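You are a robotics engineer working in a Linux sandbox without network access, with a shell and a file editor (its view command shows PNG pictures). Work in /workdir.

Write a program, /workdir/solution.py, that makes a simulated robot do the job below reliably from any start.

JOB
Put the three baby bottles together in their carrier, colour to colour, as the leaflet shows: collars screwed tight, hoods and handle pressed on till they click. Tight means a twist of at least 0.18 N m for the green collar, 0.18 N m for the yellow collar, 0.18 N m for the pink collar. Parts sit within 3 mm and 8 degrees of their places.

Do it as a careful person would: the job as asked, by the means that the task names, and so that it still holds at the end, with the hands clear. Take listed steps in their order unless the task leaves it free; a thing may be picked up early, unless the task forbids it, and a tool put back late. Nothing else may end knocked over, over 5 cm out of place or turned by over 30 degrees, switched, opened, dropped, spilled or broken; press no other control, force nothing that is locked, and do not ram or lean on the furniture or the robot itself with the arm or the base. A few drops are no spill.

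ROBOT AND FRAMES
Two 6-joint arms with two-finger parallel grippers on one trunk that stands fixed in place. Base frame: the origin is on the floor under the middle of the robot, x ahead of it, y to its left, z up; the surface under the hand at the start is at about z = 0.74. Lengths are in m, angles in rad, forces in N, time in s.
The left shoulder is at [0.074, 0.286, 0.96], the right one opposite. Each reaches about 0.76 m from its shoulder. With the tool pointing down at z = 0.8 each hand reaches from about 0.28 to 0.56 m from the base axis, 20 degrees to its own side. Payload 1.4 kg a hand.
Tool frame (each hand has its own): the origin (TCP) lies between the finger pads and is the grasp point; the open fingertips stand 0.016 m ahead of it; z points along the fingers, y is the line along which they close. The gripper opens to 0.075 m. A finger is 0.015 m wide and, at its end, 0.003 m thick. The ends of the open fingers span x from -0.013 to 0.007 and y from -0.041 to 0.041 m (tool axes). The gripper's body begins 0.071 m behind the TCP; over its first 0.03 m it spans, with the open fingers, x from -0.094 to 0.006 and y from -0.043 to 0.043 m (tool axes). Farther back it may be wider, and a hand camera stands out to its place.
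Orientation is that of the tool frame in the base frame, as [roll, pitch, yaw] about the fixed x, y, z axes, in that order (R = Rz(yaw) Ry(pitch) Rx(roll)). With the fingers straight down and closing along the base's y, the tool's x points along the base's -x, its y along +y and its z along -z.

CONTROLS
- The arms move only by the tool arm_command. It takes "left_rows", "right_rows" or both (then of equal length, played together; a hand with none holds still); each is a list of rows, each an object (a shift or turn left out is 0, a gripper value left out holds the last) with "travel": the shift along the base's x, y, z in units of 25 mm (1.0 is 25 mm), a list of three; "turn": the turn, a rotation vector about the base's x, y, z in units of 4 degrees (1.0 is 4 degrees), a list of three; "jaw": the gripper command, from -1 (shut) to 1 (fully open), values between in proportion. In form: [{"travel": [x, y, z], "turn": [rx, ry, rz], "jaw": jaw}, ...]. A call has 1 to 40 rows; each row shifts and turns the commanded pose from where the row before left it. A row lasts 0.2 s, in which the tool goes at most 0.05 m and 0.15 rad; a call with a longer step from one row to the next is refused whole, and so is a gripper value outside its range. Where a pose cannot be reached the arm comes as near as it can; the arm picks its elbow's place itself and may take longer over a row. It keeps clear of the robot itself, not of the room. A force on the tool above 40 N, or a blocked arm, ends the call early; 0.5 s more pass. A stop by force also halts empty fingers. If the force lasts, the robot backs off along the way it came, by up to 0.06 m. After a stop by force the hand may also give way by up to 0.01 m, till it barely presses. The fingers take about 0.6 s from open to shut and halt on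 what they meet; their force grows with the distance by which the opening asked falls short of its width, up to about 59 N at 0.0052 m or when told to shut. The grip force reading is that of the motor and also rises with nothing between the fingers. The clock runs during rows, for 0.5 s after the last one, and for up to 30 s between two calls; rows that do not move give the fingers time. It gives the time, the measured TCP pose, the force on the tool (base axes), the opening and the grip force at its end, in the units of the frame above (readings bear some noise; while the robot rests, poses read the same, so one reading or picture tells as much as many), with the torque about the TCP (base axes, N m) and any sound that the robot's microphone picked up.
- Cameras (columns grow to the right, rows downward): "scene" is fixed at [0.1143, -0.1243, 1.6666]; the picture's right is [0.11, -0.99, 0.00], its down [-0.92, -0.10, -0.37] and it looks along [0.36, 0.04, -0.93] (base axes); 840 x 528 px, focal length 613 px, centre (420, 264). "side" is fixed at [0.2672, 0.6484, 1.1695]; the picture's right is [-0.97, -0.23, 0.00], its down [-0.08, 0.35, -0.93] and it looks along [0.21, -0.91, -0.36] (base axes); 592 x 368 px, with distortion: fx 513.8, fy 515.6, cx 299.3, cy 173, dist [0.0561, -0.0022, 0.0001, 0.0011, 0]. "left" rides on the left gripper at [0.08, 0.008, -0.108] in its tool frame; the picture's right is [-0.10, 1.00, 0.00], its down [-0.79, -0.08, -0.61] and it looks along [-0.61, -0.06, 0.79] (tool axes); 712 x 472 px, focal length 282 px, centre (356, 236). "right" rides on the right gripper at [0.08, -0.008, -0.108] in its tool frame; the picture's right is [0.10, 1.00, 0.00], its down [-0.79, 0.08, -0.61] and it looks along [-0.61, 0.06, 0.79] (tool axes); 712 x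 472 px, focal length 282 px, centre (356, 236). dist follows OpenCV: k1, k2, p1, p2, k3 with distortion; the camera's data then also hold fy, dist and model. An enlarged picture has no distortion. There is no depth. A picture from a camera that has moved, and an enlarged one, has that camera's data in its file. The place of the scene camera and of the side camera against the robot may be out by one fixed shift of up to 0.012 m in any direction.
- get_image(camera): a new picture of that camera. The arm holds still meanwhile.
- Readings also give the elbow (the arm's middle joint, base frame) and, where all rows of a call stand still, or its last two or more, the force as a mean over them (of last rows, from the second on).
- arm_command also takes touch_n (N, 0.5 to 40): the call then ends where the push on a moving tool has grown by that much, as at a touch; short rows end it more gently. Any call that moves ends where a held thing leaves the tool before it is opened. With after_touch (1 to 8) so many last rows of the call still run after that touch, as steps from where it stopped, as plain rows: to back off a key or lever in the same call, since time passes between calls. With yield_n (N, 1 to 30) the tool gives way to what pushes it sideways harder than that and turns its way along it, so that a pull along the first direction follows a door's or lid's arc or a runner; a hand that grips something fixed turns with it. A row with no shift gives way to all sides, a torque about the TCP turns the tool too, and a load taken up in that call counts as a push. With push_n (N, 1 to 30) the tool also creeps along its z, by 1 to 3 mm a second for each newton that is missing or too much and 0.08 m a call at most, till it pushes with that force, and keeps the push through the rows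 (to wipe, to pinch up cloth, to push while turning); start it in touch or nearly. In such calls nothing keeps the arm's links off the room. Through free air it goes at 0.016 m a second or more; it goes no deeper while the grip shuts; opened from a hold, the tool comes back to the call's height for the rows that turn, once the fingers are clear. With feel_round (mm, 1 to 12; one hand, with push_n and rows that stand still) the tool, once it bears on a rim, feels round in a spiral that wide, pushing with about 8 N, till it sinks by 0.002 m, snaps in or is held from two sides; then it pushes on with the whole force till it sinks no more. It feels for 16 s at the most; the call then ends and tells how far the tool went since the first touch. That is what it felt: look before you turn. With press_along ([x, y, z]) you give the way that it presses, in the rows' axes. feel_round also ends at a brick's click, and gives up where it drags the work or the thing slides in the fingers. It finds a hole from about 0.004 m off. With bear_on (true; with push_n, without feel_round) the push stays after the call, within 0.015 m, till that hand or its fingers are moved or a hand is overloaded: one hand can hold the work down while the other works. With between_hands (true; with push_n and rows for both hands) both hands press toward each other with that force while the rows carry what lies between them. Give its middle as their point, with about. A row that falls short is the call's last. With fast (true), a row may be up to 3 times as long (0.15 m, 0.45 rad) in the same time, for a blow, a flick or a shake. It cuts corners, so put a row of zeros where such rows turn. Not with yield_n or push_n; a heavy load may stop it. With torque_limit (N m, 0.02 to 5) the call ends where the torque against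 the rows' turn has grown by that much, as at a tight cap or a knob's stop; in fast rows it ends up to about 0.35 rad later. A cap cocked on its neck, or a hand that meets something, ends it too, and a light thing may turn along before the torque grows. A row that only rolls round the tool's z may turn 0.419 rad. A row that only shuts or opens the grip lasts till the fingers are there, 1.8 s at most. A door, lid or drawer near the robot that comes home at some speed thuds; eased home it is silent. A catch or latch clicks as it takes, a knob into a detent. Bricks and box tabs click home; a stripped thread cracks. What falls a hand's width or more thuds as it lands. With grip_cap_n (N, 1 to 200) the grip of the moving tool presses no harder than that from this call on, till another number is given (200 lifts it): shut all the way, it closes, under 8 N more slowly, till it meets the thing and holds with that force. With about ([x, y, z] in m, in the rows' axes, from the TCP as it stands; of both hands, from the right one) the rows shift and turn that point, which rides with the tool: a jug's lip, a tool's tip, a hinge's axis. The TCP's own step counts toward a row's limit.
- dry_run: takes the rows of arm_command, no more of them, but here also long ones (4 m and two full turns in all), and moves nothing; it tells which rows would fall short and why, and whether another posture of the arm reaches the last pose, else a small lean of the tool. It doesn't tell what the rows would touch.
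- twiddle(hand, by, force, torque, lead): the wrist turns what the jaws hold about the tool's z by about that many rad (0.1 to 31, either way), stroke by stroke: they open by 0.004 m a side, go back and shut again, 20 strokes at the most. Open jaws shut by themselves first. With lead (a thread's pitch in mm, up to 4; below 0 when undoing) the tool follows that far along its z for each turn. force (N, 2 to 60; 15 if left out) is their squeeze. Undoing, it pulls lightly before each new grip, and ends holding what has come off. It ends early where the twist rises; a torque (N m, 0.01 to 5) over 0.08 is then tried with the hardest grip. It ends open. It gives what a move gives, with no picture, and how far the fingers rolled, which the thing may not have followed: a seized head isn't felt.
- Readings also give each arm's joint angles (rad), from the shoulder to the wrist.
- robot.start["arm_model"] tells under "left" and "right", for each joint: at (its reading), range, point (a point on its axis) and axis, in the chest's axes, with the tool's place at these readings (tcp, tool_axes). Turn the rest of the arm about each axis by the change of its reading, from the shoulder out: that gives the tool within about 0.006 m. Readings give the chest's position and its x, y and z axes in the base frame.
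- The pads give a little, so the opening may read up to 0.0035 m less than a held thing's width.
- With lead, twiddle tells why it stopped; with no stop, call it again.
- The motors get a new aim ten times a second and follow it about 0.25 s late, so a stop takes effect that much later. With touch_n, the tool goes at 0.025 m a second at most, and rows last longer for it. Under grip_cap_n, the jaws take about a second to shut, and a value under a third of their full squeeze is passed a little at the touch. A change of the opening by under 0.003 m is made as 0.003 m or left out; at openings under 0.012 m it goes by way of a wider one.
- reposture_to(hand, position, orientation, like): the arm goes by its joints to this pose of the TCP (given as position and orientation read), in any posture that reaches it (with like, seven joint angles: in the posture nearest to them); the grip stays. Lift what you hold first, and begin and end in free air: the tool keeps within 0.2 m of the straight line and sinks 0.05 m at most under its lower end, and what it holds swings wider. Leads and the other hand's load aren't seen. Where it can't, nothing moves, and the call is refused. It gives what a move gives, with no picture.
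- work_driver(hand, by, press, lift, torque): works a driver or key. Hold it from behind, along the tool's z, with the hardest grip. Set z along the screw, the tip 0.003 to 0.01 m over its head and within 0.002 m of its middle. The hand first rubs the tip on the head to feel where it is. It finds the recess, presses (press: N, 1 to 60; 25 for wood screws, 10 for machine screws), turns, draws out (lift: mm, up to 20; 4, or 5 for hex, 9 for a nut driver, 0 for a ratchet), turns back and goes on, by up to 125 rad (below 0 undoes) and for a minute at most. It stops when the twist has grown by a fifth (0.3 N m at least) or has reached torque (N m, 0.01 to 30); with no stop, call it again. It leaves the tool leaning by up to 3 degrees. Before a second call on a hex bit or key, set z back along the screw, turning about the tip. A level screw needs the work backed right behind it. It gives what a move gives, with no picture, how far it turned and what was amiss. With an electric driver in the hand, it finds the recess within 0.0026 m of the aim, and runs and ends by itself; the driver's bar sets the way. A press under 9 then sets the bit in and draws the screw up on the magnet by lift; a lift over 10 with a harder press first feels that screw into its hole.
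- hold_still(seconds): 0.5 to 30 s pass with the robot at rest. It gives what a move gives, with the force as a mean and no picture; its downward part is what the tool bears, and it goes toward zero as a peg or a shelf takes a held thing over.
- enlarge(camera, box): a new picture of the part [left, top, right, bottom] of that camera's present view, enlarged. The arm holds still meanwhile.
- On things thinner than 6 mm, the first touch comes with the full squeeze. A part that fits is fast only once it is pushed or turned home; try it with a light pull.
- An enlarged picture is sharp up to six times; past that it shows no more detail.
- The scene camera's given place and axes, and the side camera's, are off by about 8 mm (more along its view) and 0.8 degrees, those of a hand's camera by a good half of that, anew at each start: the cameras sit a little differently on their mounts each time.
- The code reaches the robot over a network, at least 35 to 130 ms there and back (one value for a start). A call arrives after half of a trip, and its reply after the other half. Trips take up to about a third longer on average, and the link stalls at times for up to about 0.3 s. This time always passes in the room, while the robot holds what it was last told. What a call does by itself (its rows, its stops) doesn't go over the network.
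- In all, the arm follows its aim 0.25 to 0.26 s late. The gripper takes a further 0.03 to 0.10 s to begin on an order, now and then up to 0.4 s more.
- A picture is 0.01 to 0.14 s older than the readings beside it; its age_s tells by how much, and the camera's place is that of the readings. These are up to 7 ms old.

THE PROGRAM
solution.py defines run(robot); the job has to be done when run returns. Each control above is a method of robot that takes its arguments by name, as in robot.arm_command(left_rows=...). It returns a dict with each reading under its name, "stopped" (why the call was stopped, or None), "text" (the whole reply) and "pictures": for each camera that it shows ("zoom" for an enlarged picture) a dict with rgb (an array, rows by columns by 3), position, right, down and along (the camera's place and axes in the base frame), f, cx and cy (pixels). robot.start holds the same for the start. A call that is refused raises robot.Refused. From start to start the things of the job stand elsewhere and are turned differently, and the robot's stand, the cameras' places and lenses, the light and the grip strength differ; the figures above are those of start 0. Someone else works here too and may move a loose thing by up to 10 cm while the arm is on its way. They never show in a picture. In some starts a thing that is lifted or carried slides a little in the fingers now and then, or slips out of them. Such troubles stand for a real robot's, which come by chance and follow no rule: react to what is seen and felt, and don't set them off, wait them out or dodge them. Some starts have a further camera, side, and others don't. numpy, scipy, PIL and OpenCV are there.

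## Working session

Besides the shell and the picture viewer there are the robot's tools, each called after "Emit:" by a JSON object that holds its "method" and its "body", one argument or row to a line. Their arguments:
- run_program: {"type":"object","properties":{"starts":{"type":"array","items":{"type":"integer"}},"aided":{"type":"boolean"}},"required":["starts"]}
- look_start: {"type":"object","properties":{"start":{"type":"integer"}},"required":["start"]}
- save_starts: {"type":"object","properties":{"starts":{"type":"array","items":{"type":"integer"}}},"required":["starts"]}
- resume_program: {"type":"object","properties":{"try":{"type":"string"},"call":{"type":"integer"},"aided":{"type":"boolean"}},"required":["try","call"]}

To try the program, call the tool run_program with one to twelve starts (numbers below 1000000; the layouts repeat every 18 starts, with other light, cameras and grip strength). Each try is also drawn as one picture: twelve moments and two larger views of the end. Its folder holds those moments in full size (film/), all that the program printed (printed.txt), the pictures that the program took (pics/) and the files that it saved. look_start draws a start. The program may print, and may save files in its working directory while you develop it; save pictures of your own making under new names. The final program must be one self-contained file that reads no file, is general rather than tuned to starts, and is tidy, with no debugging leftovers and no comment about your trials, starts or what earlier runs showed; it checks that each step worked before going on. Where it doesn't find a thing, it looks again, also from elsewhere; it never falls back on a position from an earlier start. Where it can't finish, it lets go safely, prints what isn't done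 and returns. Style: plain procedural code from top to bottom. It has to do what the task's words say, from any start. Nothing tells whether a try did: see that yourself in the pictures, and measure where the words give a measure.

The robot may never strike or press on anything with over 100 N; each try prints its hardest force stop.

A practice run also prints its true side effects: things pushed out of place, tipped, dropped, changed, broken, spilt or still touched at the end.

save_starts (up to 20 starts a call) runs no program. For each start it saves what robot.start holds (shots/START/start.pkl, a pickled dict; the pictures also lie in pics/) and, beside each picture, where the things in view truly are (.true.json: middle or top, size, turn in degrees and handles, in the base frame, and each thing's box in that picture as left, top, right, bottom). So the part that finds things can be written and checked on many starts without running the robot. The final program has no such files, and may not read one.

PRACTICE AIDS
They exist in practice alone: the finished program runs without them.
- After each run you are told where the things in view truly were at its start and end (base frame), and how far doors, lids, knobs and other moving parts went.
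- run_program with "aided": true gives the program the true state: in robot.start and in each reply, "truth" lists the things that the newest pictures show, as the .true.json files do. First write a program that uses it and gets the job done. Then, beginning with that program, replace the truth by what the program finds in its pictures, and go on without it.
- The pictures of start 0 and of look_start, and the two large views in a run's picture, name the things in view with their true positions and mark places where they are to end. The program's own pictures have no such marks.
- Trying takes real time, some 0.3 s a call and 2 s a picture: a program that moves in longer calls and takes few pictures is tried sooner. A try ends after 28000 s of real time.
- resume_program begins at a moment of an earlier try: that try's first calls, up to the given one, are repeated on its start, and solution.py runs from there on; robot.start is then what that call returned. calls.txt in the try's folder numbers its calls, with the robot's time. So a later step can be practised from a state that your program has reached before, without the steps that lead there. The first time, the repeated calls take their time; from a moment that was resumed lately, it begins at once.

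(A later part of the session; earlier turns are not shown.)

```bash
cd /workdir && sed -n 860,1360p final.py
```

```text
    """By how much each joint trails its command."""
    return posture(hand, job['aim'][hand])['angles'] - posture(hand, read_pose(hand))['angles']


def set_trail(hand, angles):
    """The arm doesn't tell its command; from now on it is taken to lie this far from the joints' readings."""
    job['aim'][hand] = tool_at(hand, posture(hand, read_pose(hand))['angles'] + angles)


def take_reply(reply):
    """Keeps the estimate and the commanded poses in step with what a call has done."""
    before = {hand: posture(hand, read_pose(hand))['angles'] for hand in HANDS}
    job['reply'] = listen(reply)
    for hand in HANDS:
        joints_moved(hand, posture(hand, read_pose(hand))['angles'] - before[hand])
    if reply['stopped']:
        job['aim'] = {hand: read_pose(hand) for hand in HANDS}
        job['bearing'] = {hand: np.zeros(6) for hand in HANDS}
    return reply['stopped']


def rows_through(hand, aims):
    """Rows that take the command through these poses, in the whole steps that the arm counts in."""
    rows = []
    for aim in aims:
        for goal in line(job['aim'][hand], aim, 0.0495, 0.148):
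            T = job['aim'][hand]
            shift, turn = np.round(goal[:3, 3] - T[:3, 3], 4), np.round(rotvec(goal[:3, :3] @ T[:3, :3].T), 3)
            job['aim'][hand] = pose(T[:3, 3] + shift, rot(turn) @ T[:3, :3])
            rows.append({'travel': (shift / 0.025).tolist(), 'turn': (turn / (4 * DEG)).tolist()})
    return rows


def command(hand, aims, jaw=None, **options):
    """Sends the hand's command through these poses. Gives why it was stopped, or None."""
    rows = rows_through(hand, aims)
    if jaw is not None:
        rows[0]['jaw'] = jaw
    for first in range(0, len(rows), 40):
        if take_reply(job['robot'].arm_command(**{hand + '_rows': rows[first:first + 40]}, **options)):
            return job['reply']['stopped']
    if posture(hand, np.array(aims[-5:]))['stretch'].min() < 0.025:   # a stretched arm is slow to come to rest
        take_reply(job['robot'].hold_still(seconds=0.7))
    return None


def move(hand, goals, step=0.03, push=None, **options):
    """Goes through true tool poses in straight lines, leading each joint by as much as it will trail.
    With push, a twist's counterpart (force, torque about the origin), the hand bears on what it meets."""
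    path = [read_pose(hand)]
    for goal in goals:
        path += list(line(path[-1], reading_for(hand, goal), step, min(0.135, 4 * step)))
    arms = [posture(hand, T) for T in path]
    lead = np.clip(trail(hand) - job['bearing'][hand], -STICTION, STICTION)
    aims = []
    for before, arm in zip(arms, arms[1:]):
        turn = arm['angles'] - before['angles']
        lead = np.clip(lead + np.sign(turn) * np.maximum(abs(turn) - 0.0008, 0) * STICTION / 0.004, -STICTION, STICTION)
        bearing = np.zeros(6) if push is None else joint_twists(arm) @ push / STIFFNESS
        aims.append(within_limits(hand, arm['angles'] + lead + bearing))
    job['bearing'][hand] = bearing
    stopped = command(hand, aims, **options)
    if push is None:
        set_trail(hand, np.clip(trail(hand), -STICTION, STICTION))
    return stopped


def pressing(point, force, torque=0.0):
    """A push straight down through a point, with a torque about the upright."""
    return np.r_[-force * UP, np.cross(point, -force * UP) + torque * UP]


def press(hand, point, force):
    """Bears straight down through a point that the hand touches, for a moment, and lets up again."""
    aim, arm = job['aim'][hand], posture(hand, read_pose(hand))
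    give = 1 / STIFFNESS + job['x'][job['arm slot'][hand]][6:12]
    bearing = np.outer([0.25, 0.5, 0.75, 1, 1, 0.75, 0.5, 0.25, 0], give * (joint_twists(arm) @ pressing(point, force)))
    if command(hand, within_limits(hand, arm['angles'] + bearing + np.clip(trail(hand) + bearing, -STICTION, STICTION))):
        command(hand, [aim])


def distance_to(hand, goal):
    return np.linalg.norm((goal - tool_pose(hand))[:3, 3] * [1, 1, 0.7])


def turn_to(hand, goal):
    return np.linalg.norm(rotvec(goal[:3, :3] @ tool_pose(hand)[:3, :3].T))


def settle(hand, goal, tolerance, tries=3):
    """Corrects the tool's place in free air till it is within tolerance of the goal."""
    for _ in range(tries):
        if distance_to(hand, goal) > tolerance or turn_to(hand, goal) > 0.02:
            move(hand, [goal], 0.01)


def jaw_for(width):
    return float(np.clip(width / 0.0375 - 1, -1, 1))


def set_jaws(hand, width, **options):
    return command(hand, [job['aim'][hand]], jaw_for(width), **options)


def start_job(robot):
    job.update(robot=robot, reply=robot.start, clicks=0)
    job['aim'] = {hand: read_pose(hand) for hand in HANDS}
    job['bearing'] = {hand: np.zeros(6) for hand in HANDS}
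    start_estimate()


def creep(hand, goal):
    """Comes down onto the goal with the four big joints all sliding, which is how they stop most evenly."""
    arm = posture(hand, read_pose(hand))
    way = np.sign(posture(hand, raised(read_pose(hand), 0.01))['angles'] - arm['angles'])
    back = np.r_[1, way[1:4], 0, 0] * [0.006, 0.018, 0.02, 0.02, 0, 0]
    move(hand, [turned_by(arm, back, goal), turned_by(arm, back / 3, goal), turned_by(arm, back / 6, goal), goal], 0.003)
    set_trail(hand, trail(hand) - 0.4 * abs(np.sign(back)) * (trail(hand) + np.sign(back) * STICTION))


def come_onto(hand, goal):
    """Goes the last bit down to the goal."""
    settle(hand, goal, 0.001, 1)
    for _ in range(4):
        if distance_to(hand, goal) > 0.0018 or turn_to(hand, goal) > 0.045:
            creep(hand, goal)


def home_in(hand, goal, point):
    """Brings a point of the tool to where it lies at the goal, with nudges of the joints that move most finely."""
    creeps = 0
    for _ in range(9):
        T = tool_pose(hand)
        miss = apply(goal, point) - apply(T, point)
        aside = np.linalg.norm(miss[:2])
        far = abs(miss[2]) > 0.0016 or aside > 0.0028 or turn_to(hand, goal) > 0.045
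        if far and creeps < 4:
            creep(hand, raised(goal, 0.0008))
            creeps += 1
        elif not far and aside > 0.0004:
            arm = posture(hand, read_pose(hand))
            slopes = np.cross(arm['axes'], apply(T, point) - arm['points'])[:, :2]
            joints = [0 if abs(miss[:2] @ unit(slopes[0])) > 0.0009 else 5, 3]
            turn = np.zeros(6)
            turn[joints] = np.clip(0.8 * np.linalg.lstsq(slopes[joints].T, miss[:2])[0], -0.015, 0.015)
            command(hand, [within_limits(hand, posture(hand, job['aim'][hand])['angles'] + turn)])
        else:
            return


# ---------------------------------------------------------------- room for the hands

AMPLE = 0.05                                     # no gap needs to be wider
PLATE_HALF = np.array([0.115, 0.0525, PLATE])
WORK_HALF_WIDTH = 0.6


def block(xs, ys, zs):
    return np.array(list(itertools.product(xs, ys, zs))) * MM


def skin(corners, spacing):
    """Points spread over the skin of a convex body."""
    points = []
    for a, b, c in corners[ConvexHull(corners).simplices]:
        count = int(2 * max(np.linalg.norm([a - b, b - c, c - a], axis=1)) / spacing) + 1
        points += [a + (b - a) * i / count + (c - a) * j / count for i in range(count + 1) for j in range(count + 1 - i)]
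    points = np.r_[corners, points]
    return points[np.union1d(np.unique(np.floor(points / spacing), axis=0, return_index=True)[1], np.arange(len(corners)))]


FINGER = np.concatenate([skin(slab_corners(i), spacing * MM) for i, spacing in enumerate((6, 9, 14, 18))])
BODY = np.concatenate([skin(block((-94, 7), (-46, 46), (-66, -101)), 20 * MM),      # palm
                       skin(block((-76, -12), (-32, 32), (-101, -140)), 30 * MM),   # motor
                       skin(block((-96, 8), (-48, 48), (-140, -215)), 34 * MM),     # wrist
                       skin(block((-12, 72), (-12, 12), (-116, -132)), 20 * MM),    # camera's stalk
                       skin(block((70, 106), (-23, 23), (-101, -137)), 16 * MM)])   # camera


def hand_points(width):
    finger = FINGER + [0, width / 2, 0]
    return np.r_[BODY, finger, finger * [1, -1, 1]]


def part_points(part):
    """Points over a part's skin, in its own frame."""
    circle = np.array([level(angle) for angle in np.arange(0, 360, 30) * DEG] + [np.zeros(3)])
    points = []
    for name, _, foot in part['pieces']:
        shape = SHAPES[name]
        for i in np.linspace(0, len(shape['radii']) - 1, int(shape['height'] / 0.008) + 2).astype(int):
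            points.append(foot + shape['radii'][i] * circle + shape['heights'][i] * UP)
    if part['kind'] == 'carrier':
        points.append(block((-1, 1), (-1, 1), (0, 1)) / MM * PLATE_HALF)
    return np.concatenate(points)


def body_of(hand, width=None):
    """Points over a hand and what it holds, in the tool's frame."""
    loads = [apply(inverse(tool_pose(hand)) @ part_pose(part), part_points(part)) for part in job['parts'] if part['holder'] == hand]
    return np.concatenate([hand_points(opening(hand) if width is None else width)] + loads)


def forearm_points(hand, poses):
    joints = posture(hand, poses)['points']
    spine = np.r_[np.linspace(joints[:, 2], joints[:, 3], 7), joints[None, :, 4]].transpose(1, 0, 2)
    return (spine[:, :, None] + 0.05 * np.r_[np.eye(3), -np.eye(3)]).reshape(len(poses), -1, 3)


def room_for(hand, leave_out=(), alone=False, later=False):
    """What stands in a hand's way: alone, as if the other arm had gone; later, as if the carrier were full."""
    standing = [part for part in job['parts'] if part['holder'] is None and part not in leave_out]
    pieces = [piece for piece in solids(all_frames()) if piece[0] in standing]
    if later:
        pieces += [(part, SHAPES[kind], colour, foot + ON_BOTTLE.get(kind, 0) * UP, UP)
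                   for part, shape, colour, foot, _ in pieces if shape is SHAPES['ring'] for kind in ('bottle', 'hood')]
    T = tool_pose(OTHER[hand])
    arm = np.r_[apply(T, body_of(OTHER[hand])), forearm_points(OTHER[hand], T[None])[0]]
    return {'hand': hand, 'pieces': pieces, 'arm': None if alone else cKDTree(arm),
            'plates': [inverse(part_pose(part)) for part in standing if part['kind'] == 'carrier']}


def gap_to_parts(room, points):
    """How far each point is from the parts."""
    flat = points.reshape(-1, 3)
    gap = np.full(len(flat), AMPLE)
    low = np.flatnonzero(flat[:, 2] < TABLE + 0.24)
    x, y, z = flat[low].T.copy()
    for _, shape, _, foot, axis in room['pieces']:
        middle = foot + axis * shape['height'] / 2
        size = abs(axis) * shape['height'] / 2 + shape['radius'] * np.sqrt(1.001 - axis ** 2) + AMPLE
        near = low[(abs(x - middle[0]) < size[0]) & (abs(y - middle[1]) < size[1]) & (z < middle[2] + size[2])]
        height = (flat[near] - foot) @ axis
        aside = np.linalg.norm(flat[near] - foot - np.outer(height, axis), axis=1) - np.interp(height, shape['heights'], shape['bulk'])
        gap[near] = np.minimum(gap[near], np.maximum(aside, abs(height - shape['height'] / 2) - shape['height'] / 2))
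    for plate in room['plates']:
        near = low[z < TABLE + AMPLE]
        gap[near] = np.minimum(gap[near], (abs(apply(plate, flat[near])) - PLATE_HALF).max(1))
    return gap.reshape(points.shape[:-1])


def survey_poses(room, poses, body):
    """For each tool pose: its gap to the parts and the other arm, and how much of it is low down beyond the kit's patch."""
    points = spread(poses, body)
    gap = gap_to_parts(room, points).min(1)
    trunk_front = 0.1 + 0.062 * ramp(points[..., 2], 1.04, 0.96)
    gap = np.min([gap, (points[..., 0] - trunk_front).min(1), WORK_HALF_WIDTH - abs(points[..., 1]).max(1),
                  points[:, :len(BODY), 2].min(1) - TABLE], axis=0)
    if room['arm']:
        own = np.concatenate([points[:, ::3], forearm_points(room['hand'], poses)], 1)
        gap = np.minimum(gap, room['arm'].query(own, distance_upper_bound=AMPLE + 0.025)[0].min(1) - 0.025)
    outside = (points[:, ::2, :2] @ job['patch'][:, :2].T + job['patch'][:, 2]).max(-1)
    return gap, (ramp(outside, 0.005, 0.04) * ramp(points[:, ::2, 2] - TABLE, 0.26, 0.03) ** 2).mean(1)


def mark_patch():
    """Notes the patch of table that the kit covers; beyond it other things stand."""
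    points = np.concatenate([apply(part_pose(part), part_points(part))[::7, :2] for part in job['parts']]).astype(np.float32)
    job['patch'] = ConvexHull(cv2.approxPolyDP(cv2.convexHull(points * 1000), 5, True)[:, 0] * MM).equations


# ---------------------------------------------------------------- finding parts in a picture

TABLE_AREA = np.array([(0.17, -0.48), (0.8, 0.48)])


def rest_poses(part, slope):
    """The poses in which a part's axis leans by this slope and its lowest point is at height 0."""
    R, count = rot([0, slope, 0]), 1 + int((16 + SHAPES[part['kind']]['height'] / 0.005) * np.sin(slope))
    return [pose(-(part_points(part) @ R[2]).min() * UP, rot(UP * 2 * np.pi * i / count) @ R) for i in range(count)]


def tinted_spots(view, tint, radius, height, area):
    """The points at a height over an area that have some of the tint round them in the picture."""
    if ('near', tint) not in view:
        view['near', tint] = cv2.resize(colour_map(view, tint), None, fx=0.25, fy=0.25, interpolation=cv2.INTER_AREA)
    spots = np.stack(np.meshgrid(*(np.arange(low, high, 2.5 * MM) for low, high in area.T), [height]), -1)[:, :, 0]
    pixels, depth = project(view, spots)
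    around = pixels[:, :, None] + (0.8 * radius * view['f'] / np.maximum(depth, 0.02))[..., None, None] * np.r_[[[0, 0]], np.eye(2), -np.eye(2)]
    return spots[in_picture(view, pixels, depth) & (sample(view['near', tint], around / 4).mean(-1) > 0.12)]


def whole_outline(pieces, T, eye, gap):
    """The outlines of a part's pieces as far as they don't hide each other, as (tint, outline)."""
    placed, edges = [(SHAPES[kind], apply(T, foot), T[:3, 2]) for kind, _, foot in pieces], []
    for piece, (_, tint, _) in zip(placed, pieces):
        edge = outline(*piece, eye, gap)
        for other in placed:
            if other is not piece:
                edge = only(edge, ~covers(*other, edge['points'], eye, 0.2 * MM))
        edges.append((tint, edge))
    return [(tint, edge) for tint, edge in edges if len(edge['points']) >= 4]


def outline_scores(view, edges, shifts, stride=1):
    """How well outlines bound their tints when they are shifted by each of these."""
    scores = []
    for tint, edge in edges:
        edge = only(edge, slice(0, None, stride))
        scale = view['f'] / project(view, edge['points'][0])[1]
        normals = edge_normals(view, edge)[1] * max(1.5, 2 * MM * scale)
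        spots = project(view, edge['points'] + shifts[:, None])[0]
        inside, outside = (sample(colour_map(view, tint), spots + sign * normals) for sign in (-1, 1))
        contrast = np.linalg.norm(sample(view['rgb'], spots - normals) - sample(view['rgb'], spots + normals), axis=2)
        border = np.where(edge['bore'], 1, 1 - (0.2 if tint == 'white' else 0.7) * outside)
        scores.append(inside * border * ramp(contrast, 0.02, 0.1))
    return np.concatenate(scores, 1).mean(1)


def scan(view, pieces, rests, area):
    """Slides the outline of a part, resting in ways that are equally high, over an area. Gives the best places as (score, pose)."""
    shape, tint, found = SHAPES[pieces[0][0]], pieces[0][1], []
    spots = tinted_spots(view, tint, shape['radius'], TABLE + apply(rests[0], UP * shape['height'] / 2)[2], area)
    cells = np.floor(spots / 0.07) @ [1, 100, 0]
    for cell, rest in itertools.product(np.unique(cells), rests):
        half = rest[:3, 2] * shape['height'] / 2
        feet = spots[cells == cell] - half
        if shape['height'] > 0.1:
            feet = feet[sample(view['near', tint], project(view, feet[:, None] + np.outer((0.3, 0.6, 1.4), half))[0] / 4).mean(1) > 0.25]
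        if len(feet):
            centre = feet.mean(0)
            edges = whole_outline(pieces, pose(centre, rest[:3, :3]), view['T'][:3, 3], (shape['radius'] + shape['height'] / 3) / 8)
            feet = feet[np.argsort(-outline_scores(view, edges, feet - centre, 4))[:30]]
            scores = outline_scores(view, edges, feet - centre)
            found.append((scores.max(), pose(feet[scores.argmax()], rest[:3, :3])))
    return sorted((each for each in found if each[0] > 0.3), key=lambda each: -each[0])


def middle_of(part, T=None):
    return apply(part_pose(part) if T is None else T, UP * SHAPES[part['pieces'][0][0]]['height'] / 2)


def can_rest(part, T):
    """A part can't be where another one is, and a tall one doesn't lean without a prop."""
    middle, own = middle_of(part, T), SHAPES[part['pieces'][0][0]]
    for other, shape, _, foot, axis in solids(all_frames()) if part['kind'] != 'carrier' else []:
        along = np.clip((middle - foot) @ axis, 0, shape['height'])
        if other is not part and np.linalg.norm(middle - foot - along * axis) < 0.6 * (shape['radius'] + own['radius']):
            return False
    if own['height'] < 0.1 or abs(T[2, 2]) < 0.15 or T[2, 2] > 0.98:
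        return True
    points = apply(T, part_points(part))
    return gap_to_parts(room_for('left', [part], True), points[points[:, 2] > TABLE + 0.015]).min() < 0.008


def tint_share(view, part):
    """How much of the part's expected area has its tint."""
    T, shares = part_pose(part), []
    frames = all_frames()
    for tint, edge in visible_edges(view, part, frames, solids(frames)):
        pixels, normals = edge_normals(view, moved(edge, T))
        shares += list(sample(colour_map(view, tint), (pixels - 2 * normals)[:, None])[:, 0])
    return np.mean(shares) if shares else 0.0


def shows(part):
    """Whether the last picture bore the part out."""
    return part['fit'] > 0.5 and part['seen'] >= 12


def try_place(view, part, T, fallen, reaches=None, keep=True):
    """How well a part at about T fits the picture; 0 if it doesn't. If it has fallen, height and lean may be off too."""
    x, P, local = job['x'].copy(), job['P'].copy(), part['local']
    put_at(part, T, np.zeros(6))
    upright = adjoint(inverse(T) @ pose(middle_of(part, T)))
    doubt = [0.015, 0.015, 0.006, 0.15, 0.15, 0.15] if fallen else [0.04, 0.04, 0.0003, 0.003, 0.003, 0.2]
    job['P'][part['slot'], part['slot']] = upright @ np.diag(np.square(doubt)) @ upright.T
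    job['parts'].append(part)
    observe([view], [part], reaches)
    fit = part['fit'] * (part['fit'] > (0.82 if part['kind'] == 'handle' else 0.73) and part['seen'] >= 20 and tint_share(view, part) > 0.45)
    if not (fit and keep):
        job['parts'].pop()
        job.update(x=x, P=P)
        part.update(local=local, fit=0.0)
    return fit


def carrier_places(view):
    """Poses of the carrier that two of its rings suggest."""
    rings = {tint: scan(view, [('ring', tint, np.zeros(3))], [pose(UP * PLATE)], TABLE_AREA)[:3] for tint in COLOURS}
    found = []
    for first, second in (('green', 'pink'), ('green', 'yellow'), ('yellow', 'pink')):
        for (score_a, A), (score_b, B) in itertools.product(rings[first], rings[second]):
            span = B[:3, 3] - A[:3, 3]
            if abs(np.linalg.norm(span) / np.linalg.norm(RING_AT[second] - RING_AT[first]) - 1) < 0.1:
                R = rot(UP * np.arctan2(span[1], span[0]))
                found.append(((score_a + score_b) / 2, pose((A + B)[:3, 3] / 2 - R @ (RING_AT[first] + RING_AT[second]) / 2, R)))
    return sorted(found, key=lambda place: -place[0])


def missing():
    return [part for part in job['kit'] if part not in job['parts']]


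def carried_over(T, middle, before, after):
    """Where a resting part lies that the camera saw at T, now that the camera's own place is known better."""
    eye, ray = after[:3, 3], after[:3, :3] @ before[:3, :3].T @ (middle - before[:3, 3])
    return pose(eye + ray * (middle[2] - eye[2]) / ray[2] - middle) @ T


def places_for(view, part, fallen, area):
    """Where the picture suggests that a part rests, best first, as (score, pose)."""
    if part['kind'] == 'carrier':
        return carrier_places(view)
    places = []
    for slope in np.arange(0, 181 if fallen else 1, 15) * DEG:
        places += scan(view, part['pieces'], rest_poses(part, slope), area)
    mistaken = [spot for name, spot in job['mistaken'] if name == part['name']]
    places = sorted(places, key=lambda place: -place[0])[:200]
    return [(score, T) for score, T in places if all(np.linalg.norm(middle_of(part, T) - spot) > 0.025 for spot in mistaken)]


def find(view, wanted, least=0.5, fallen=False, area=TABLE_AREA):
    """Seeks parts whose places aren't known; with fallen, in any way that they can lie or lean."""
    view['T'] = before = camera_frame(view['camera'])[0]
    enlarged = view['f'] * MM > 2.2 * np.linalg.norm(before[:3, 3] - np.r_[area.mean(0), TABLE])
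    offers, reaches = [], (5, 3) if not fallen else (20, 14, 9, 5, 3) if enlarged else (12, 8, 5, 3)
    for part in {part['name']: part for part in wanted}.values():
        places = (place for place in places_for(view, part, fallen, area) if place[0] > least and can_rest(part, place[1]))
        for score, T in itertools.islice(places, 16):
            offers.append((try_place(view, part, T, fallen, reaches, keep=False) if fallen else score, part['name'], T))
    for score, name, T in sorted(offers, key=lambda offer: -offer[0]):
        part = next((part for part in wanted if part['name'] == name and part not in job['parts']), None)
        if part and score:
            T = carried_over(T, middle_of(part, T), before, camera_frame(view['camera'])[0])
            if can_rest(part, T):
                try_place(view, part, T, fallen, reaches)


def review(view):
    """Follows loose parts that aren't where the picture should show them. True if any has moved."""
    any_moved = False
    for part in [part for part in job['parts'] if part['loose'] and not part['holder'] and part['seen'] >= 20 and part['fit'] < 0.45]:
        before = part_pose(part)
        job['parts'].remove(part)
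        find(view, [part], 0.6, area=before[:2, 3] + np.array([[-0.13], [0.13]]))
        if part not in job['parts']:
            job['parts'].append(part)
        elif np.linalg.norm((part_pose(part) - before)[:3, 3]) > 0.004:
            any_moved = True
            for rider in riders(part):
                put_at(rider, part_pose(part) @ inverse(before) @ part_pose(rider), [0.003, 0.003, 0.0003, 0.003, 0.003, 0])
    return any_moved


def verdicts(hand, sights):
    """For each thing that a hand's picture should show well, whether it does; the carrier and its load count as one."""
    found = {}
    for sight in sights:
        if sight['view']['camera'] == hand and sight['part']['holder'] != hand and sight['seen'] >= 40:
            thing = id(sight['part'] if sight['part']['loose'] else the('carrier'))
            found[thing] = found.get(thing, False) or sight['good'] > 0.5 * sight['seen']
    return list(found.values())


def take_in(views):
    """Brings the estimate into line with pictures of one moment. Where one misses several things at once, the hand may be astray."""
    sights = observe(views, job['parts'])
    for hand in HANDS:
        if len(verdicts(hand, sights)) > 1 and not any(verdicts(hand, sights)):
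            x, P = job['x'].copy(), job['P'].copy()
            job['P'][play_of(hand), play_of(hand)] += (5 * JITTER) ** 2
            if sum(verdicts(hand, observe(views, job['parts']))) < 2:
                job.update(x=x, P=P)
                observe(views, job['parts'])


def look(cameras, middle=None, reach=None):
    views = [take_picture(camera) if middle is None else close_up(camera, middle, reach) for camera in cameras]
    take_in(views)
    return views


def pivot_of(part):
    """The point of its axis about which a part may tip: between the fingers, or else its foot."""
    return apply(inverse(part_pose(part)), tool_pose(part['holder'])[:3, 3]) * UP if part['holder'] else np.zeros(3)


def ways_off(part):
    """What may have moved if a part doesn't fit a picture, and by how much, from little to much."""
    if part['kind'] != 'carrier' and (part['holder'] or part['loose']):
        return [(part, [0.004, 0.004, 0.004, 0.18, 0.18, 0])]
    slides = [(the('carrier'), [slide, slide, 0, 0, 0, 7 * slide]) for slide in (0.001, 0.007, 0.02)]
    return slides if part['kind'] == 'carrier' else [(part, [0.0015, 0.0015, 0, 0.01, 0.01, 0])] + slides[1:]


def look_at(parts, cameras, middle=None, reach=None):
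    """Looks with the cameras, and follows parts that have shifted a little. True if each of the parts was made out."""
    views = look(cameras, middle, reach)
    for part in parts:
        for mover, sigmas in ways_off(part):
            if part['seen'] >= 30 and part['fit'] < 0.68:
                refit(views, part, mover, sigmas, pivot_of(part))
    return all(shows(part) for part in parts)


def list_kit():
    kinds = [('carrier', 'white'), ('handle', 'white')] + [('vent', 'blue'), ('teat', 'amber')] * 3
    kinds += itertools.product(('bottle', 'collar', 'hood'), COLOURS)
    job['kit'] = [add_part(kind, colour, np.eye(4), np.zeros(6)) for kind, colour in kinds]
    job.update(patch=np.array([[0.0, 0.0, 1.0]]), mistaken=[], started=set(), tight=set())
```

```bash
cd /workdir && sed -n 1360,1780p final.py
```

```text
    job.update(patch=np.array([[0.0, 0.0, 1.0]]), mistaken=[], started=set(), tight=set())


def the(kind, colour=None):
    return next(part for part in job['kit'] if part['kind'] == kind and colour in (None, part['colour']))


# ---------------------------------------------------------------- choosing routes

def swing(hand, A, B):
    """Poses from A to B with every joint turning evenly."""
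    a, b = posture(hand, np.array([A, B]))['angles']
    return tool_at(hand, np.linspace(a, b, int((abs(b - a) * [1, 1, 1, 0.6, 0.6, 0.4]).max() / 0.04) + 2))


def way_cost(room, poses, body, least):
    """The length of a way, with a surcharge where it is tight."""
    gap, exposed = survey_poses(room, poses, body)
    if gap.min() < least:
        return np.inf
    steps = np.linalg.norm(np.diff(spread(poses, np.array([[0, 0, 0], [0, 0, -0.2], [0.1, 0, -0.1]])), axis=0), axis=2).max(1)
    return steps @ (1 + 25 * ramp(gap, 0.045, 0) ** 2 + 30 * exposed)[1:]


def ways_up(room, T, body):
    """Straight ways from a pose into more open space, as (cost, poses)."""
    hand = room['hand']
    least = min(survey_poses(room, T[None], body)[0][0] - 0.003, 0.01)
    slack = min(reach_slack(hand, T[None])[0], 0.002)
    ways = [(0.0, T[None])]
    for rise, back in itertools.product((0, 0.03, 0.06, 0.1, 0.14, 0.18, 0.24), (0, 0.02, 0.07, 0.14)):
        top = pose(rise * UP - back * level(heading(hand, T[:3, 3]))) @ T
        poses = between(T, top, np.linspace(0, 1, int(np.hypot(rise, back) / 0.016) + 2))
        if rise + back and reach_slack(hand, poses).min() > slack - 0.001:
            ways.append((way_cost(room, poses, body, least), poses))
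    return [way for way in ways if np.isfinite(way[0])]


def paced(room, poses, body):
    """Thins out the poses of a way, one for each row, so that the hand goes faster the more room it has."""
    pace = np.clip(0.9 * survey_poses(room, poses, body)[0][1:], 0.012, 0.043)
    rows = np.cumsum(np.maximum(np.linalg.norm(np.diff(poses[:, :3, 3], axis=0), axis=1) / pace,
                                np.linalg.norm(rotvec(poses[1:, :3, :3] @ poses[:-1, :3, :3].transpose(0, 2, 1)), axis=1) / pace / 3))
    if not len(rows):
        return poses
    marks = np.interp(np.linspace(0, rows[-1], int(rows[-1]) + 2)[1:], np.r_[0, rows], np.arange(len(poses)))
    return np.array([between(poses[int(mark)], poses[int(np.ceil(mark))], [mark % 1])[0] for mark in marks])


def route(hand, goal, body):
    """Poses that take a hand to the goal clear of everything, or None."""
    room, start = room_for(hand), tool_pose(hand)
    least = min(survey_poses(room, np.array([start, goal]), body)[0].min() - 0.003, 0.01)
    if survey_poses(room, goal[None], body)[0][0] < 0.001 or reach_slack(hand, goal[None])[0] < -0.003:
        return None
    perch = hand_at(hand, (heading(hand, start[:3, 3]) + heading(hand, goal[:3, 3])) / 2, 0.42, 1.15, 55 * DEG)
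    choices = []
    for (up_cost, up), (down_cost, down) in itertools.product(ways_up(room, start, body), ways_up(room, goal, body)):
        for stops in ([up[-1], down[-1]], [up[-1], perch, down[-1]]):
            length = np.linalg.norm(np.diff(np.array(stops)[:, :3, 3], axis=0), axis=1).sum()
            choices.append((up_cost + down_cost, length, up, stops, down))
    best_cost, best = np.inf, None
    for number, (cost, length, up, stops, down) in enumerate(sorted(choices, key=lambda choice: choice[0] + choice[1])):
        if cost + length > best_cost - 0.1 or (number > 60 and best is not None):
            break
        across = np.concatenate([swing(hand, A, B) for A, B in zip(stops, stops[1:])])
        if survey_poses(room, across[::5], body)[0].min() > least:
            cost += way_cost(room, across, body, least)
            if cost < best_cost:
                best_cost, best = cost, (up, across, down[::-1])
    return best and np.concatenate([paced(room, leg, body) for leg in best if len(leg) > 1])


def hand_at(hand, angle, distance, height, tilt):
    """A tool pose in line with the arm."""
    return pose(arm_base(hand) * [1, 1, 0] + distance * level(angle) + height * UP, leaning(angle, tilt))


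def rest_pose(hand):
    return hand_at(hand, 42 * DEG * SIDE[hand], 0.25, 1.02, 10 * DEG)


# ---------------------------------------------------------------- choosing grips

TILTS = np.arange(15, 73, 3) * DEG
TURNS = np.arange(-70, 71, 10) * DEG
FINGERTIP = np.array([6.5, 0, 16.5]) * MM   # the lowest corner of a leaning finger
FINGER_LENGTH = 82.5 * MM


def make_grips(rows):
    """From the fingertips' height above the part's foot in mm, the squeeze in N and the opening that is read in mm."""
    return {kind: {'tip': tip * MM, 'force': force, 'width': width * MM, 'open': min(2 * SHAPES[kind]['radius'] + 0.018, 0.075),
                   'widest': (width + 6) * MM, 'along': 0.0, 'tilts': TILTS} for kind, (tip, force, width) in rows.items()}


GRIPS = make_grips({'bottle': (62, 20, 46), 'vent': (6, 12, 33), 'teat': (8.5, 9, 20), 'collar': (2.5, 25, 43.7),
                    'hood': (3, 15, 42), 'handle': (160, 35, 28.5)})
# these reach farther and into tighter places, but only do for moving a part on the table
HIGH_GRIPS = make_grips({'bottle': (78, 20, 46), 'vent': (13.8, 12, 15.5), 'teat': (24, 9, 8), 'collar': (11, 25, 39),
                         'hood': (28, 10, 36), 'handle': (120, 35, 13)})
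LYING_GRIP_AT = {'bottle': 58 * MM, 'vent': 9 * MM, 'teat': 8 * MM, 'collar': 6 * MM, 'hood': 12 * MM, 'handle': 125 * MM}


def upright(part):
    return part_pose(part)[2, 2] > 0.85


def lying(part):
    return abs(part_pose(part)[2, 2]) <= 0.85


def heights(part):
    return apply(part_pose(part), part_points(part))[:, 2]


def perched(part):
    """Whether a vent or teat is on a bottle, where the usual grip would take hold of what is under it too."""
    return part['kind'] in ('vent', 'teat') and part_pose(part)[2, 3] > TABLE + 0.08


def grips_for(part):
    """The grips by which a part can be moved on the table, each with a surcharge."""
    kind = part['kind']
    if perched(part) and upright(part):
        return [(HIGH_GRIPS[kind], 0)]
    if upright(part):
        return [(GRIPS[kind], 0), (dict(HIGH_GRIPS[kind], widest=0.075), 4)]
    along = LYING_GRIP_AT[kind]
    tip = max(heights(part).min() + 0.004 - apply(part_pose(part), along * UP)[2], -0.013)
    width = (HIGH_GRIPS if kind == 'handle' else GRIPS)[kind]['width']
    return [(dict(GRIPS[kind], along=along, tip=tip, width=width, widest=0.075, tilts=np.arange(-36, 55, 6) * DEG), 0)]


def grip_point(part, grip):
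    """The point from which a grip's height counts."""
    T = part_pose(part)
    return apply(T, grip['along'] * UP) + (T[:3, 2] - UP) * grip['tip'] * upright(part)


def headroom(part, grip):
    """How far the fingers must rise from a grip to be clear above the part."""
    return heights(part).max() - grip_point(part, grip)[2] - grip['tip'] + 0.012


def grasp_pose(point, grip, yaw, tilt):
    """The tool pose that takes a part with its grip point here."""
    R = leaning(yaw, tilt)
    depth, rise = -4 * np.cos(2 * tilt) * MM, max(0, -11.5 * np.sin(tilt)) * MM
    return pose(point + (grip['tip'] + rise) * UP + depth * level(yaw) - R @ FINGERTIP, R)


def turns_for(hand, part):
    """The turns from the arm's heading at which the fingers can close on a part."""
    if not lying(part):
        return TURNS
    T = part_pose(part)
    return (np.arctan2(T[1, 2], T[0, 2]) - heading(hand, T[:3, 3]) + [0, np.pi]) % (2 * np.pi) - np.pi


def pose_costs(room, poses, body, lift, margin=0.003):
    """How awkward each tool pose is; it must be clear of everything and within reach, also when raised by lift."""
    slack, high = (reach_slack(room['hand'], raised(poses, height)) for height in (0, lift))
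    slack = np.minimum(slack, reach_slack(room['hand'], raised(poses, min(lift, 0.05))))
    costs, fit = np.full(len(poses), np.inf), slack > 0.005
    if fit.any():
        gap, exposed = survey_poses(room, poses[fit], body)
        tight = 0.012 / np.maximum(gap, MM) + 0.008 / np.maximum(slack[fit], MM)
        costs[fit] = np.where(gap > margin, tight + 20 * exposed + 3 * (high[fit] < 0.004), np.inf)
    return costs


def grasp_costs(room, point, grip, lift, turns=TURNS):
    """The cost of gripping at a place for each tilt (rows) and each turn from the arm's heading (columns)."""
    poses = np.array([grasp_pose(point, grip, heading(room['hand'], point) + turn, tilt) for tilt in grip['tilts'] for turn in turns])
    costs = pose_costs(room, poses, hand_points(grip['open']), lift).reshape(-1, len(turns))
    return costs + 2 * (grip['tilts'][:, None] - 30 * DEG) ** 2 + 0.5 * turns ** 2


def taking_costs(part, grip, leave_out=(), later=False):
    """The costs of taking a part with either hand, raised near grips that have already failed where it is."""
    point, costs = grip_point(part, grip), {}
    for hand in HANDS:
        turns = turns_for(hand, part)
        costs[hand] = grasp_costs(room_for(hand, [part, *leave_out], True, later), point, grip, headroom(part, grip) + 0.013, turns)
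        costs[hand][headroom(part, grip) * np.cos(grip['tilts']) > FINGER_LENGTH] = np.inf
        for balk in part['balks']:
            if balk['hand'] == hand and np.linalg.norm(balk['place'] - middle_of(part)) < 0.02:
                costs[hand] += 1 + 4 * np.exp(-((grip['tilts'][:, None] - balk['tilt']) / 0.2) ** 2 - ((turns - balk['turn']) / 0.4) ** 2)
    return costs


def taking_cost(part, leave_out=(), later=False):
    return min(costs.min() + extra for grip, extra in grips_for(part) for costs in taking_costs(part, grip, leave_out, later).values())


def seat_point(seat):
    return apply(part_pose(seat['base']), seat['at'])


def room_at(seat, hand):
    return room_for(hand, [seat['base']] if seat['base']['kind'] != 'carrier' else [], True)


def placing_costs(seat, grip):
    return {hand: grasp_costs(room_at(seat, hand), seat_point(seat), grip, seat['lift']) for hand in HANDS}


def best_carry(taking, placing):
    """The cheapest hand and tilt for both ends of a carry, with the turn for taking."""
    options = [{'cost': taking[hand][i].min() + placing[hand][i].min(), 'hand': hand, 'tilt': tilt, 'turn': TURNS[taking[hand][i].argmin()]}
               for hand in HANDS for i, tilt in enumerate(TILTS)]
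    return min(options, key=lambda option: option['cost'])


def longest_stroke(collar, bottle):
    """The hand, tilt and two turns between which a collar on its bottle can be twisted farthest."""
    options = []
    for hand, costs in taking_costs(collar, GRIPS['collar'], [bottle]).items():
        for i, first, last in itertools.product(range(len(TILTS)), range(len(TURNS)), range(len(TURNS))):
            if 0 < first - last <= 9:
                options.append({'cost': costs[i, last:first + 1].max() - 3 * (TURNS[first] - TURNS[last]), 'hand': hand,
                                'tilt': TILTS[i], 'turn': TURNS[first], 'span': TURNS[first] - TURNS[last]})
    return min(options, key=lambda option: option['cost'])


def upright_tilt(local):
    """The tool's tilt at which a part that it holds at this local pose stands upright."""
    return np.arctan2(-local[0, 2], -local[2, 2])


def hold_pose(local, foot, yaw):
    """The tool pose that stands a part, held at this local pose, upright with its foot here."""
    R = leaning(yaw, upright_tilt(local))
    R = turn_onto(R @ local[:3, 2], UP) @ R
    return pose(foot - R @ local[:3, 3], R)


def in_hand(part):
    return inverse(tool_pose(part['holder'])) @ part_pose(part)


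def holding_costs(part, grip, seat, yaws):
    """How awkward it is to stand a held part on its seat with the hand coming from each of these headings."""
    poses = np.array([hold_pose(in_hand(part), seat_point(seat), yaw) for yaw in yaws])
    return pose_costs(room_at(seat, part['holder']), poses, hand_points(grip['open']), seat['lift'], 0.0005)


def hidden_shares(hand, poses, points, parts):
    """For each tool pose, what share of the points other parts hide from the hand's camera."""
    eyes = np.repeat((poses @ job['mount'][hand]['T'])[:, :3, 3], len(points), axis=0)
    hidden = np.zeros(len(eyes), bool)
    for part, shape, _, foot, axis in solids(all_frames()):
        if part not in parts:
            hidden |= covers(shape, foot, axis, np.tile(points, (len(poses), 1)), eyes, 0)
    return hidden.reshape(len(poses), -1).mean(1)


def best_yaw(part, grip, seat):
    """The heading from which a held part is easiest to stand on its seat, and stays in the camera's sight."""
    hand, yaws = part['holder'], heading(part['holder'], seat_point(seat)) + TURNS
    poses = np.array([hold_pose(in_hand(part), seat_point(seat), yaw) for yaw in yaws])
    hidden = hidden_shares(hand, poses, seat_point(seat) + part_points(part)[::3], [part, seat['base']])
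    return yaws[(holding_costs(part, grip, seat, yaws) + 0.5 * TURNS ** 2 + 1.5 * hidden).argmin()]


def free_spots(part, avoid):
    """Free places on the table, away from a point, from which both hands can take a part later on, as (cost, place)."""
    rooms, grip = [room_for(hand, [part], True, True) for hand in HANDS], GRIPS[part['kind']]
    grid = np.array(list(itertools.product(np.arange(0.26, 0.6, 0.02), np.arange(-0.3, 0.31, 0.02), [TABLE])))
    gap = gap_to_parts(rooms[0], grid + 0.005 * UP)
    inside = -(grid[:, :2] @ job['patch'][:, :2].T + job['patch'][:, 2]).max(1)
    rank = np.linalg.norm(grid[:, :2] - [0.38, 0], axis=1) - 10 * gap
    free = (gap > SHAPES[part['kind']]['radius'] + 0.012) & (inside > 0.02) & (np.linalg.norm((grid - avoid)[:, :2], axis=1) > 0.1)
    spots = []
    for spot in grid[free][np.argsort(rank[free])]:
        if len(spots) < 16 and all(np.linalg.norm(spot - other) > 0.035 for _, other in spots):
            spots.append((sum(np.minimum(grasp_costs(room, spot, grip, 0.05).min(1), 8).mean() for room in rooms), spot))
    return spots


def best_set_down(hand, part, local, spots):
    """Where and how to set a held part down, as upright as the hand can hold it: (cost, tool pose, place)."""
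    points, ideal, shape = apply(local, part_points(part)), upright_tilt(local), SHAPES[part['kind']]
    limits = np.array([(-90, 90), (-42, 66), (-36, 57), (-30, 51), (-24, 45), (-15, 36)]) * DEG
    options = []
    for (cost, spot), turn, lean in itertools.product(spots, np.arange(-100, 101, 20) * DEG, np.unique(np.clip(ideal, *limits.T)) - ideal):
        yaw = heading(hand, spot) + turn
        T = turn_about(spot, lean * np.cross(level(yaw), UP)) @ hold_pose(local, spot, yaw)
        T = raised(T, TABLE - min(apply(T, points)[:, 2].min(), apply(T, FINGER)[:, 2].min() - 0.001))
        options.append((cost + 0.5 * turn ** 2 + 8 * abs(lean) * shape['height'] / shape['radius'], T, spot))
    if not options:
        return np.inf, None, None
    body = np.r_[hand_points(GRIPS[part['kind']]['open']), points[::3]]
    costs = pose_costs(room_for(hand, [part], True), np.array([T for _, T, _ in options]), body, 0.04) + [cost for cost, _, _ in options]
    return (costs.min(),) + options[costs.argmin()][1:]


def best_shift(part, spots):
    """The cheapest way to take a part and stand it on one of the spots."""
    options = [{'cost': np.inf}]
    for grip, extra in grips_for(part):
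        for hand, costs in taking_costs(part, grip).items():
            point, turns = grip_point(part, grip), turns_for(hand, part)
            for i, j in np.argwhere(np.isfinite(costs)):
                if lying(part) or j == costs[i].argmin():
                    local = inverse(grasp_pose(point, grip, heading(hand, point) + turns[j], grip['tilts'][i])) @ part_pose(part)
                    options.append({'cost': costs[i, j] + best_set_down(hand, part, local, spots)[0] + extra,
                                    'hand': hand, 'grip': grip, 'tilt': grip['tilts'][i], 'turn': turns[j]})
    return min(options, key=lambda option: option['cost'])


def sweep_poses(part, hand, side, turn, tilt, length):
    """Tool poses in which the flat side of the shut fingers pushes a part sideways over the table."""
    middle, points = middle_of(part), apply(part_pose(part), part_points(part))
    yaw = heading(hand, middle) + turn
    R = leaning(yaw, tilt) @ rot(UP * side * 90 * DEG)
    tip = np.r_[middle[:2], TABLE + 0.008] + 0.0055 * level(yaw) + ((points - middle) @ R[:, 0]).min() * R[:, 0]
    return np.array([pose(tip + step * R[:, 0] - R @ FINGERTIP, R) for step in np.arange(-0.012, length + MM, 0.012)])


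def best_sweep(part, leave_out=()):
    """How best to push a part to where a hand can take it: (cost, what sweep_poses takes), or None."""
    rooms = {hand: room_for(hand, [part, *leave_out], True) for hand in HANDS}
    points, options = apply(part_pose(part), part_points(part)), []
    for hand, side, turn, length in itertools.product(HANDS, (-1, 1), np.arange(-20, 21, 5) * DEG, (0.036, 0.06, 0.084)):
        ways = {tilt: sweep_poses(part, hand, side, turn, tilt, length) for tilt in TILTS[7:17]}
        cost, tilt = min((pose_costs(rooms[hand], poses, hand_points(0), 0.03, 0).max(), tilt) for tilt, poses in ways.items())
        shifts = ways[tilt][1:, :3, 3] - ways[tilt][1, :3, 3]
        if np.isfinite(cost) and gap_to_parts(rooms[hand], points + shifts[1:, None]).min() > 0.004:
            cost += min(grasp_costs(rooms[taker], grip_point(part, grip) + shifts[-1], grip, 0.04, turns_for(taker, part)).min() + extra
                        for taker in HANDS for grip, extra in grips_for(part))
            options.append((cost + 10 * length, (hand, side, turn, tilt, length)))
    return min((option for option in options if np.isfinite(option[0])), default=None)


def sweeping_cost(part, leave_out=()):
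    return (best_sweep(part, leave_out) or [np.inf])[0] + 3


def best_lookout(hand, parts, middle):
    """Poses from which an idle hand's camera sees the parts well, and from the side of the working hand's."""
    mount, poses, costs = job['mount'][hand], [], []
    for turn, tilt, roll, distance in itertools.product(range(-45, 46, 15), (3, 18, 33), (-70, 0, 70), (0.13, 0.19, 0.27)):
        R = leaning(heading(hand, middle) + turn * DEG, tilt * DEG) @ rot(UP * roll * DEG)
        poses.append(pose(middle - distance * R @ mount['T'][:3, 2], R))
        costs.append(0.6 * (roll != 0))
    poses, costs = (np.array(values)[reach_slack(hand, np.array(poses)) > 0.01] for values in (poses, costs))
    gap, exposed = survey_poses(room_for(hand), poses, hand_points(0.075))
    frames, ahead = all_frames(), unit((middle - camera_frame(OTHER[hand])[0][:3, 3]) * [1, 1, 0])
    costs += 3 * hidden_shares(hand, poses, middle + block(*[(-10, 0, 10)] * 3), parts) + 20 * exposed - 10 * gap
    costs -= np.linalg.norm(np.cross((poses @ mount['T'])[:, :3, 2], ahead), axis=1)
    pieces, options = solids(frames), []
    for i in [i for i in np.argsort(costs) if gap[i] > 0.02][:40]:
        view = dict(mount, T=poses[i] @ mount['T'], rgb=np.zeros(tuple(mount['size'][::-1]) + (0,)))
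        there = dict(frames, **{hand: (poses[i], frames[hand][1])})
        counts = [sum(len(edge['points']) for _, edge in visible_edges(view, part, there, pieces)) for part in parts]
        options.append((costs[i] - np.log(np.add(counts, 2)).mean(), i))
    return [poses[i] for _, i in sorted(options)[:3]]


# For each kind of part, in mm: how far above its seat it first meets its base, passes over it, and should be able to go;
# the gap at which it is lined up, how much of the joint a close look takes in, and how far it may seem beside and above its place
SEATS = {'bottle': (20, 20, 60, 4, 65, 4, 9), 'handle': (18, 18, 180, 3, 80, 2.5, 4), 'vent': (11, 11, 50, 2.4, 45, 1.5, 2.8),
         'teat': (4, 4, 45, 2.4, 45, 0.9, 2.8), 'collar': (9.1, 42, 70, 2.4, 50, 1.6, 2.8), 'hood': (7.5, 38, 70, 2.4, 55, 2, 2.8)}


def make_seat(kind, base, colour=None):
    """Where a part of this kind belongs on its base."""
    at = ON_BOTTLE[kind] * UP if kind in ON_BOTTLE else RING_AT.get(colour, PEG_AT)
    return dict(zip(('meets', 'clears', 'lift', 'gap', 'sight', 'play', 'proud'), np.array(SEATS[kind]) * MM),
                base=base, at=at, clicks=job['clicks'])


def clicked(seat):
    return job['clicks'] > seat['clicks']


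# ---------------------------------------------------------------- taking, carrying and letting go

def travel(hand, goal, width=None):
    """Takes a hand to the goal by a clear route, and on the way its jaws to a width. True if it got there."""
    if width is not None and width < opening(hand) - 0.005:
        set_jaws(hand, width)
    way = route(hand, goal, body_of(hand, max(width or 0, opening(hand))))
    if way is None or move(hand, way, 0.045, jaw=None if width is None else jaw_for(width)):
        return False
    if distance_to(hand, goal) > 0.015:
        move(hand, [goal], 0.01)
    return distance_to(hand, goal) < 0.015


def lift(hand, height):
    return move(hand, [raised(tool_pose(hand), height)], 0.01)


def rest(hand):
    """Takes a hand out of the way."""
    for _ in range(3):
        if np.linalg.norm((tool_pose(hand) - rest_pose(hand))[:3, 3]) < 0.04 or travel(hand, rest_pose(hand), 0.075):
            return
        lift(hand, 0.04)
    raise RuntimeError(f'the {hand} hand finds no way back')


def watch(hand, parts, middle):
    """Brings an idle hand's camera to bear on the parts."""
    return any(travel(hand, T, 0.075) for T in best_lookout(hand, parts, middle))


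def holds(hand, grip):
    """Whether the fingers squeeze something; if they seem to have slackened, they are shut once more."""
    if opening(hand) > 0.6 * grip['width'] and job['reply'][hand + '_gripper_force'] < 2:
        set_jaws(hand, 0)
    return opening(hand) > 0.6 * grip['width']


def sight_of(part):
    """How much a picture must take in to show a part with some room round it."""
    return 0.025 + 0.6 * SHAPES[part['kind']]['height']
```

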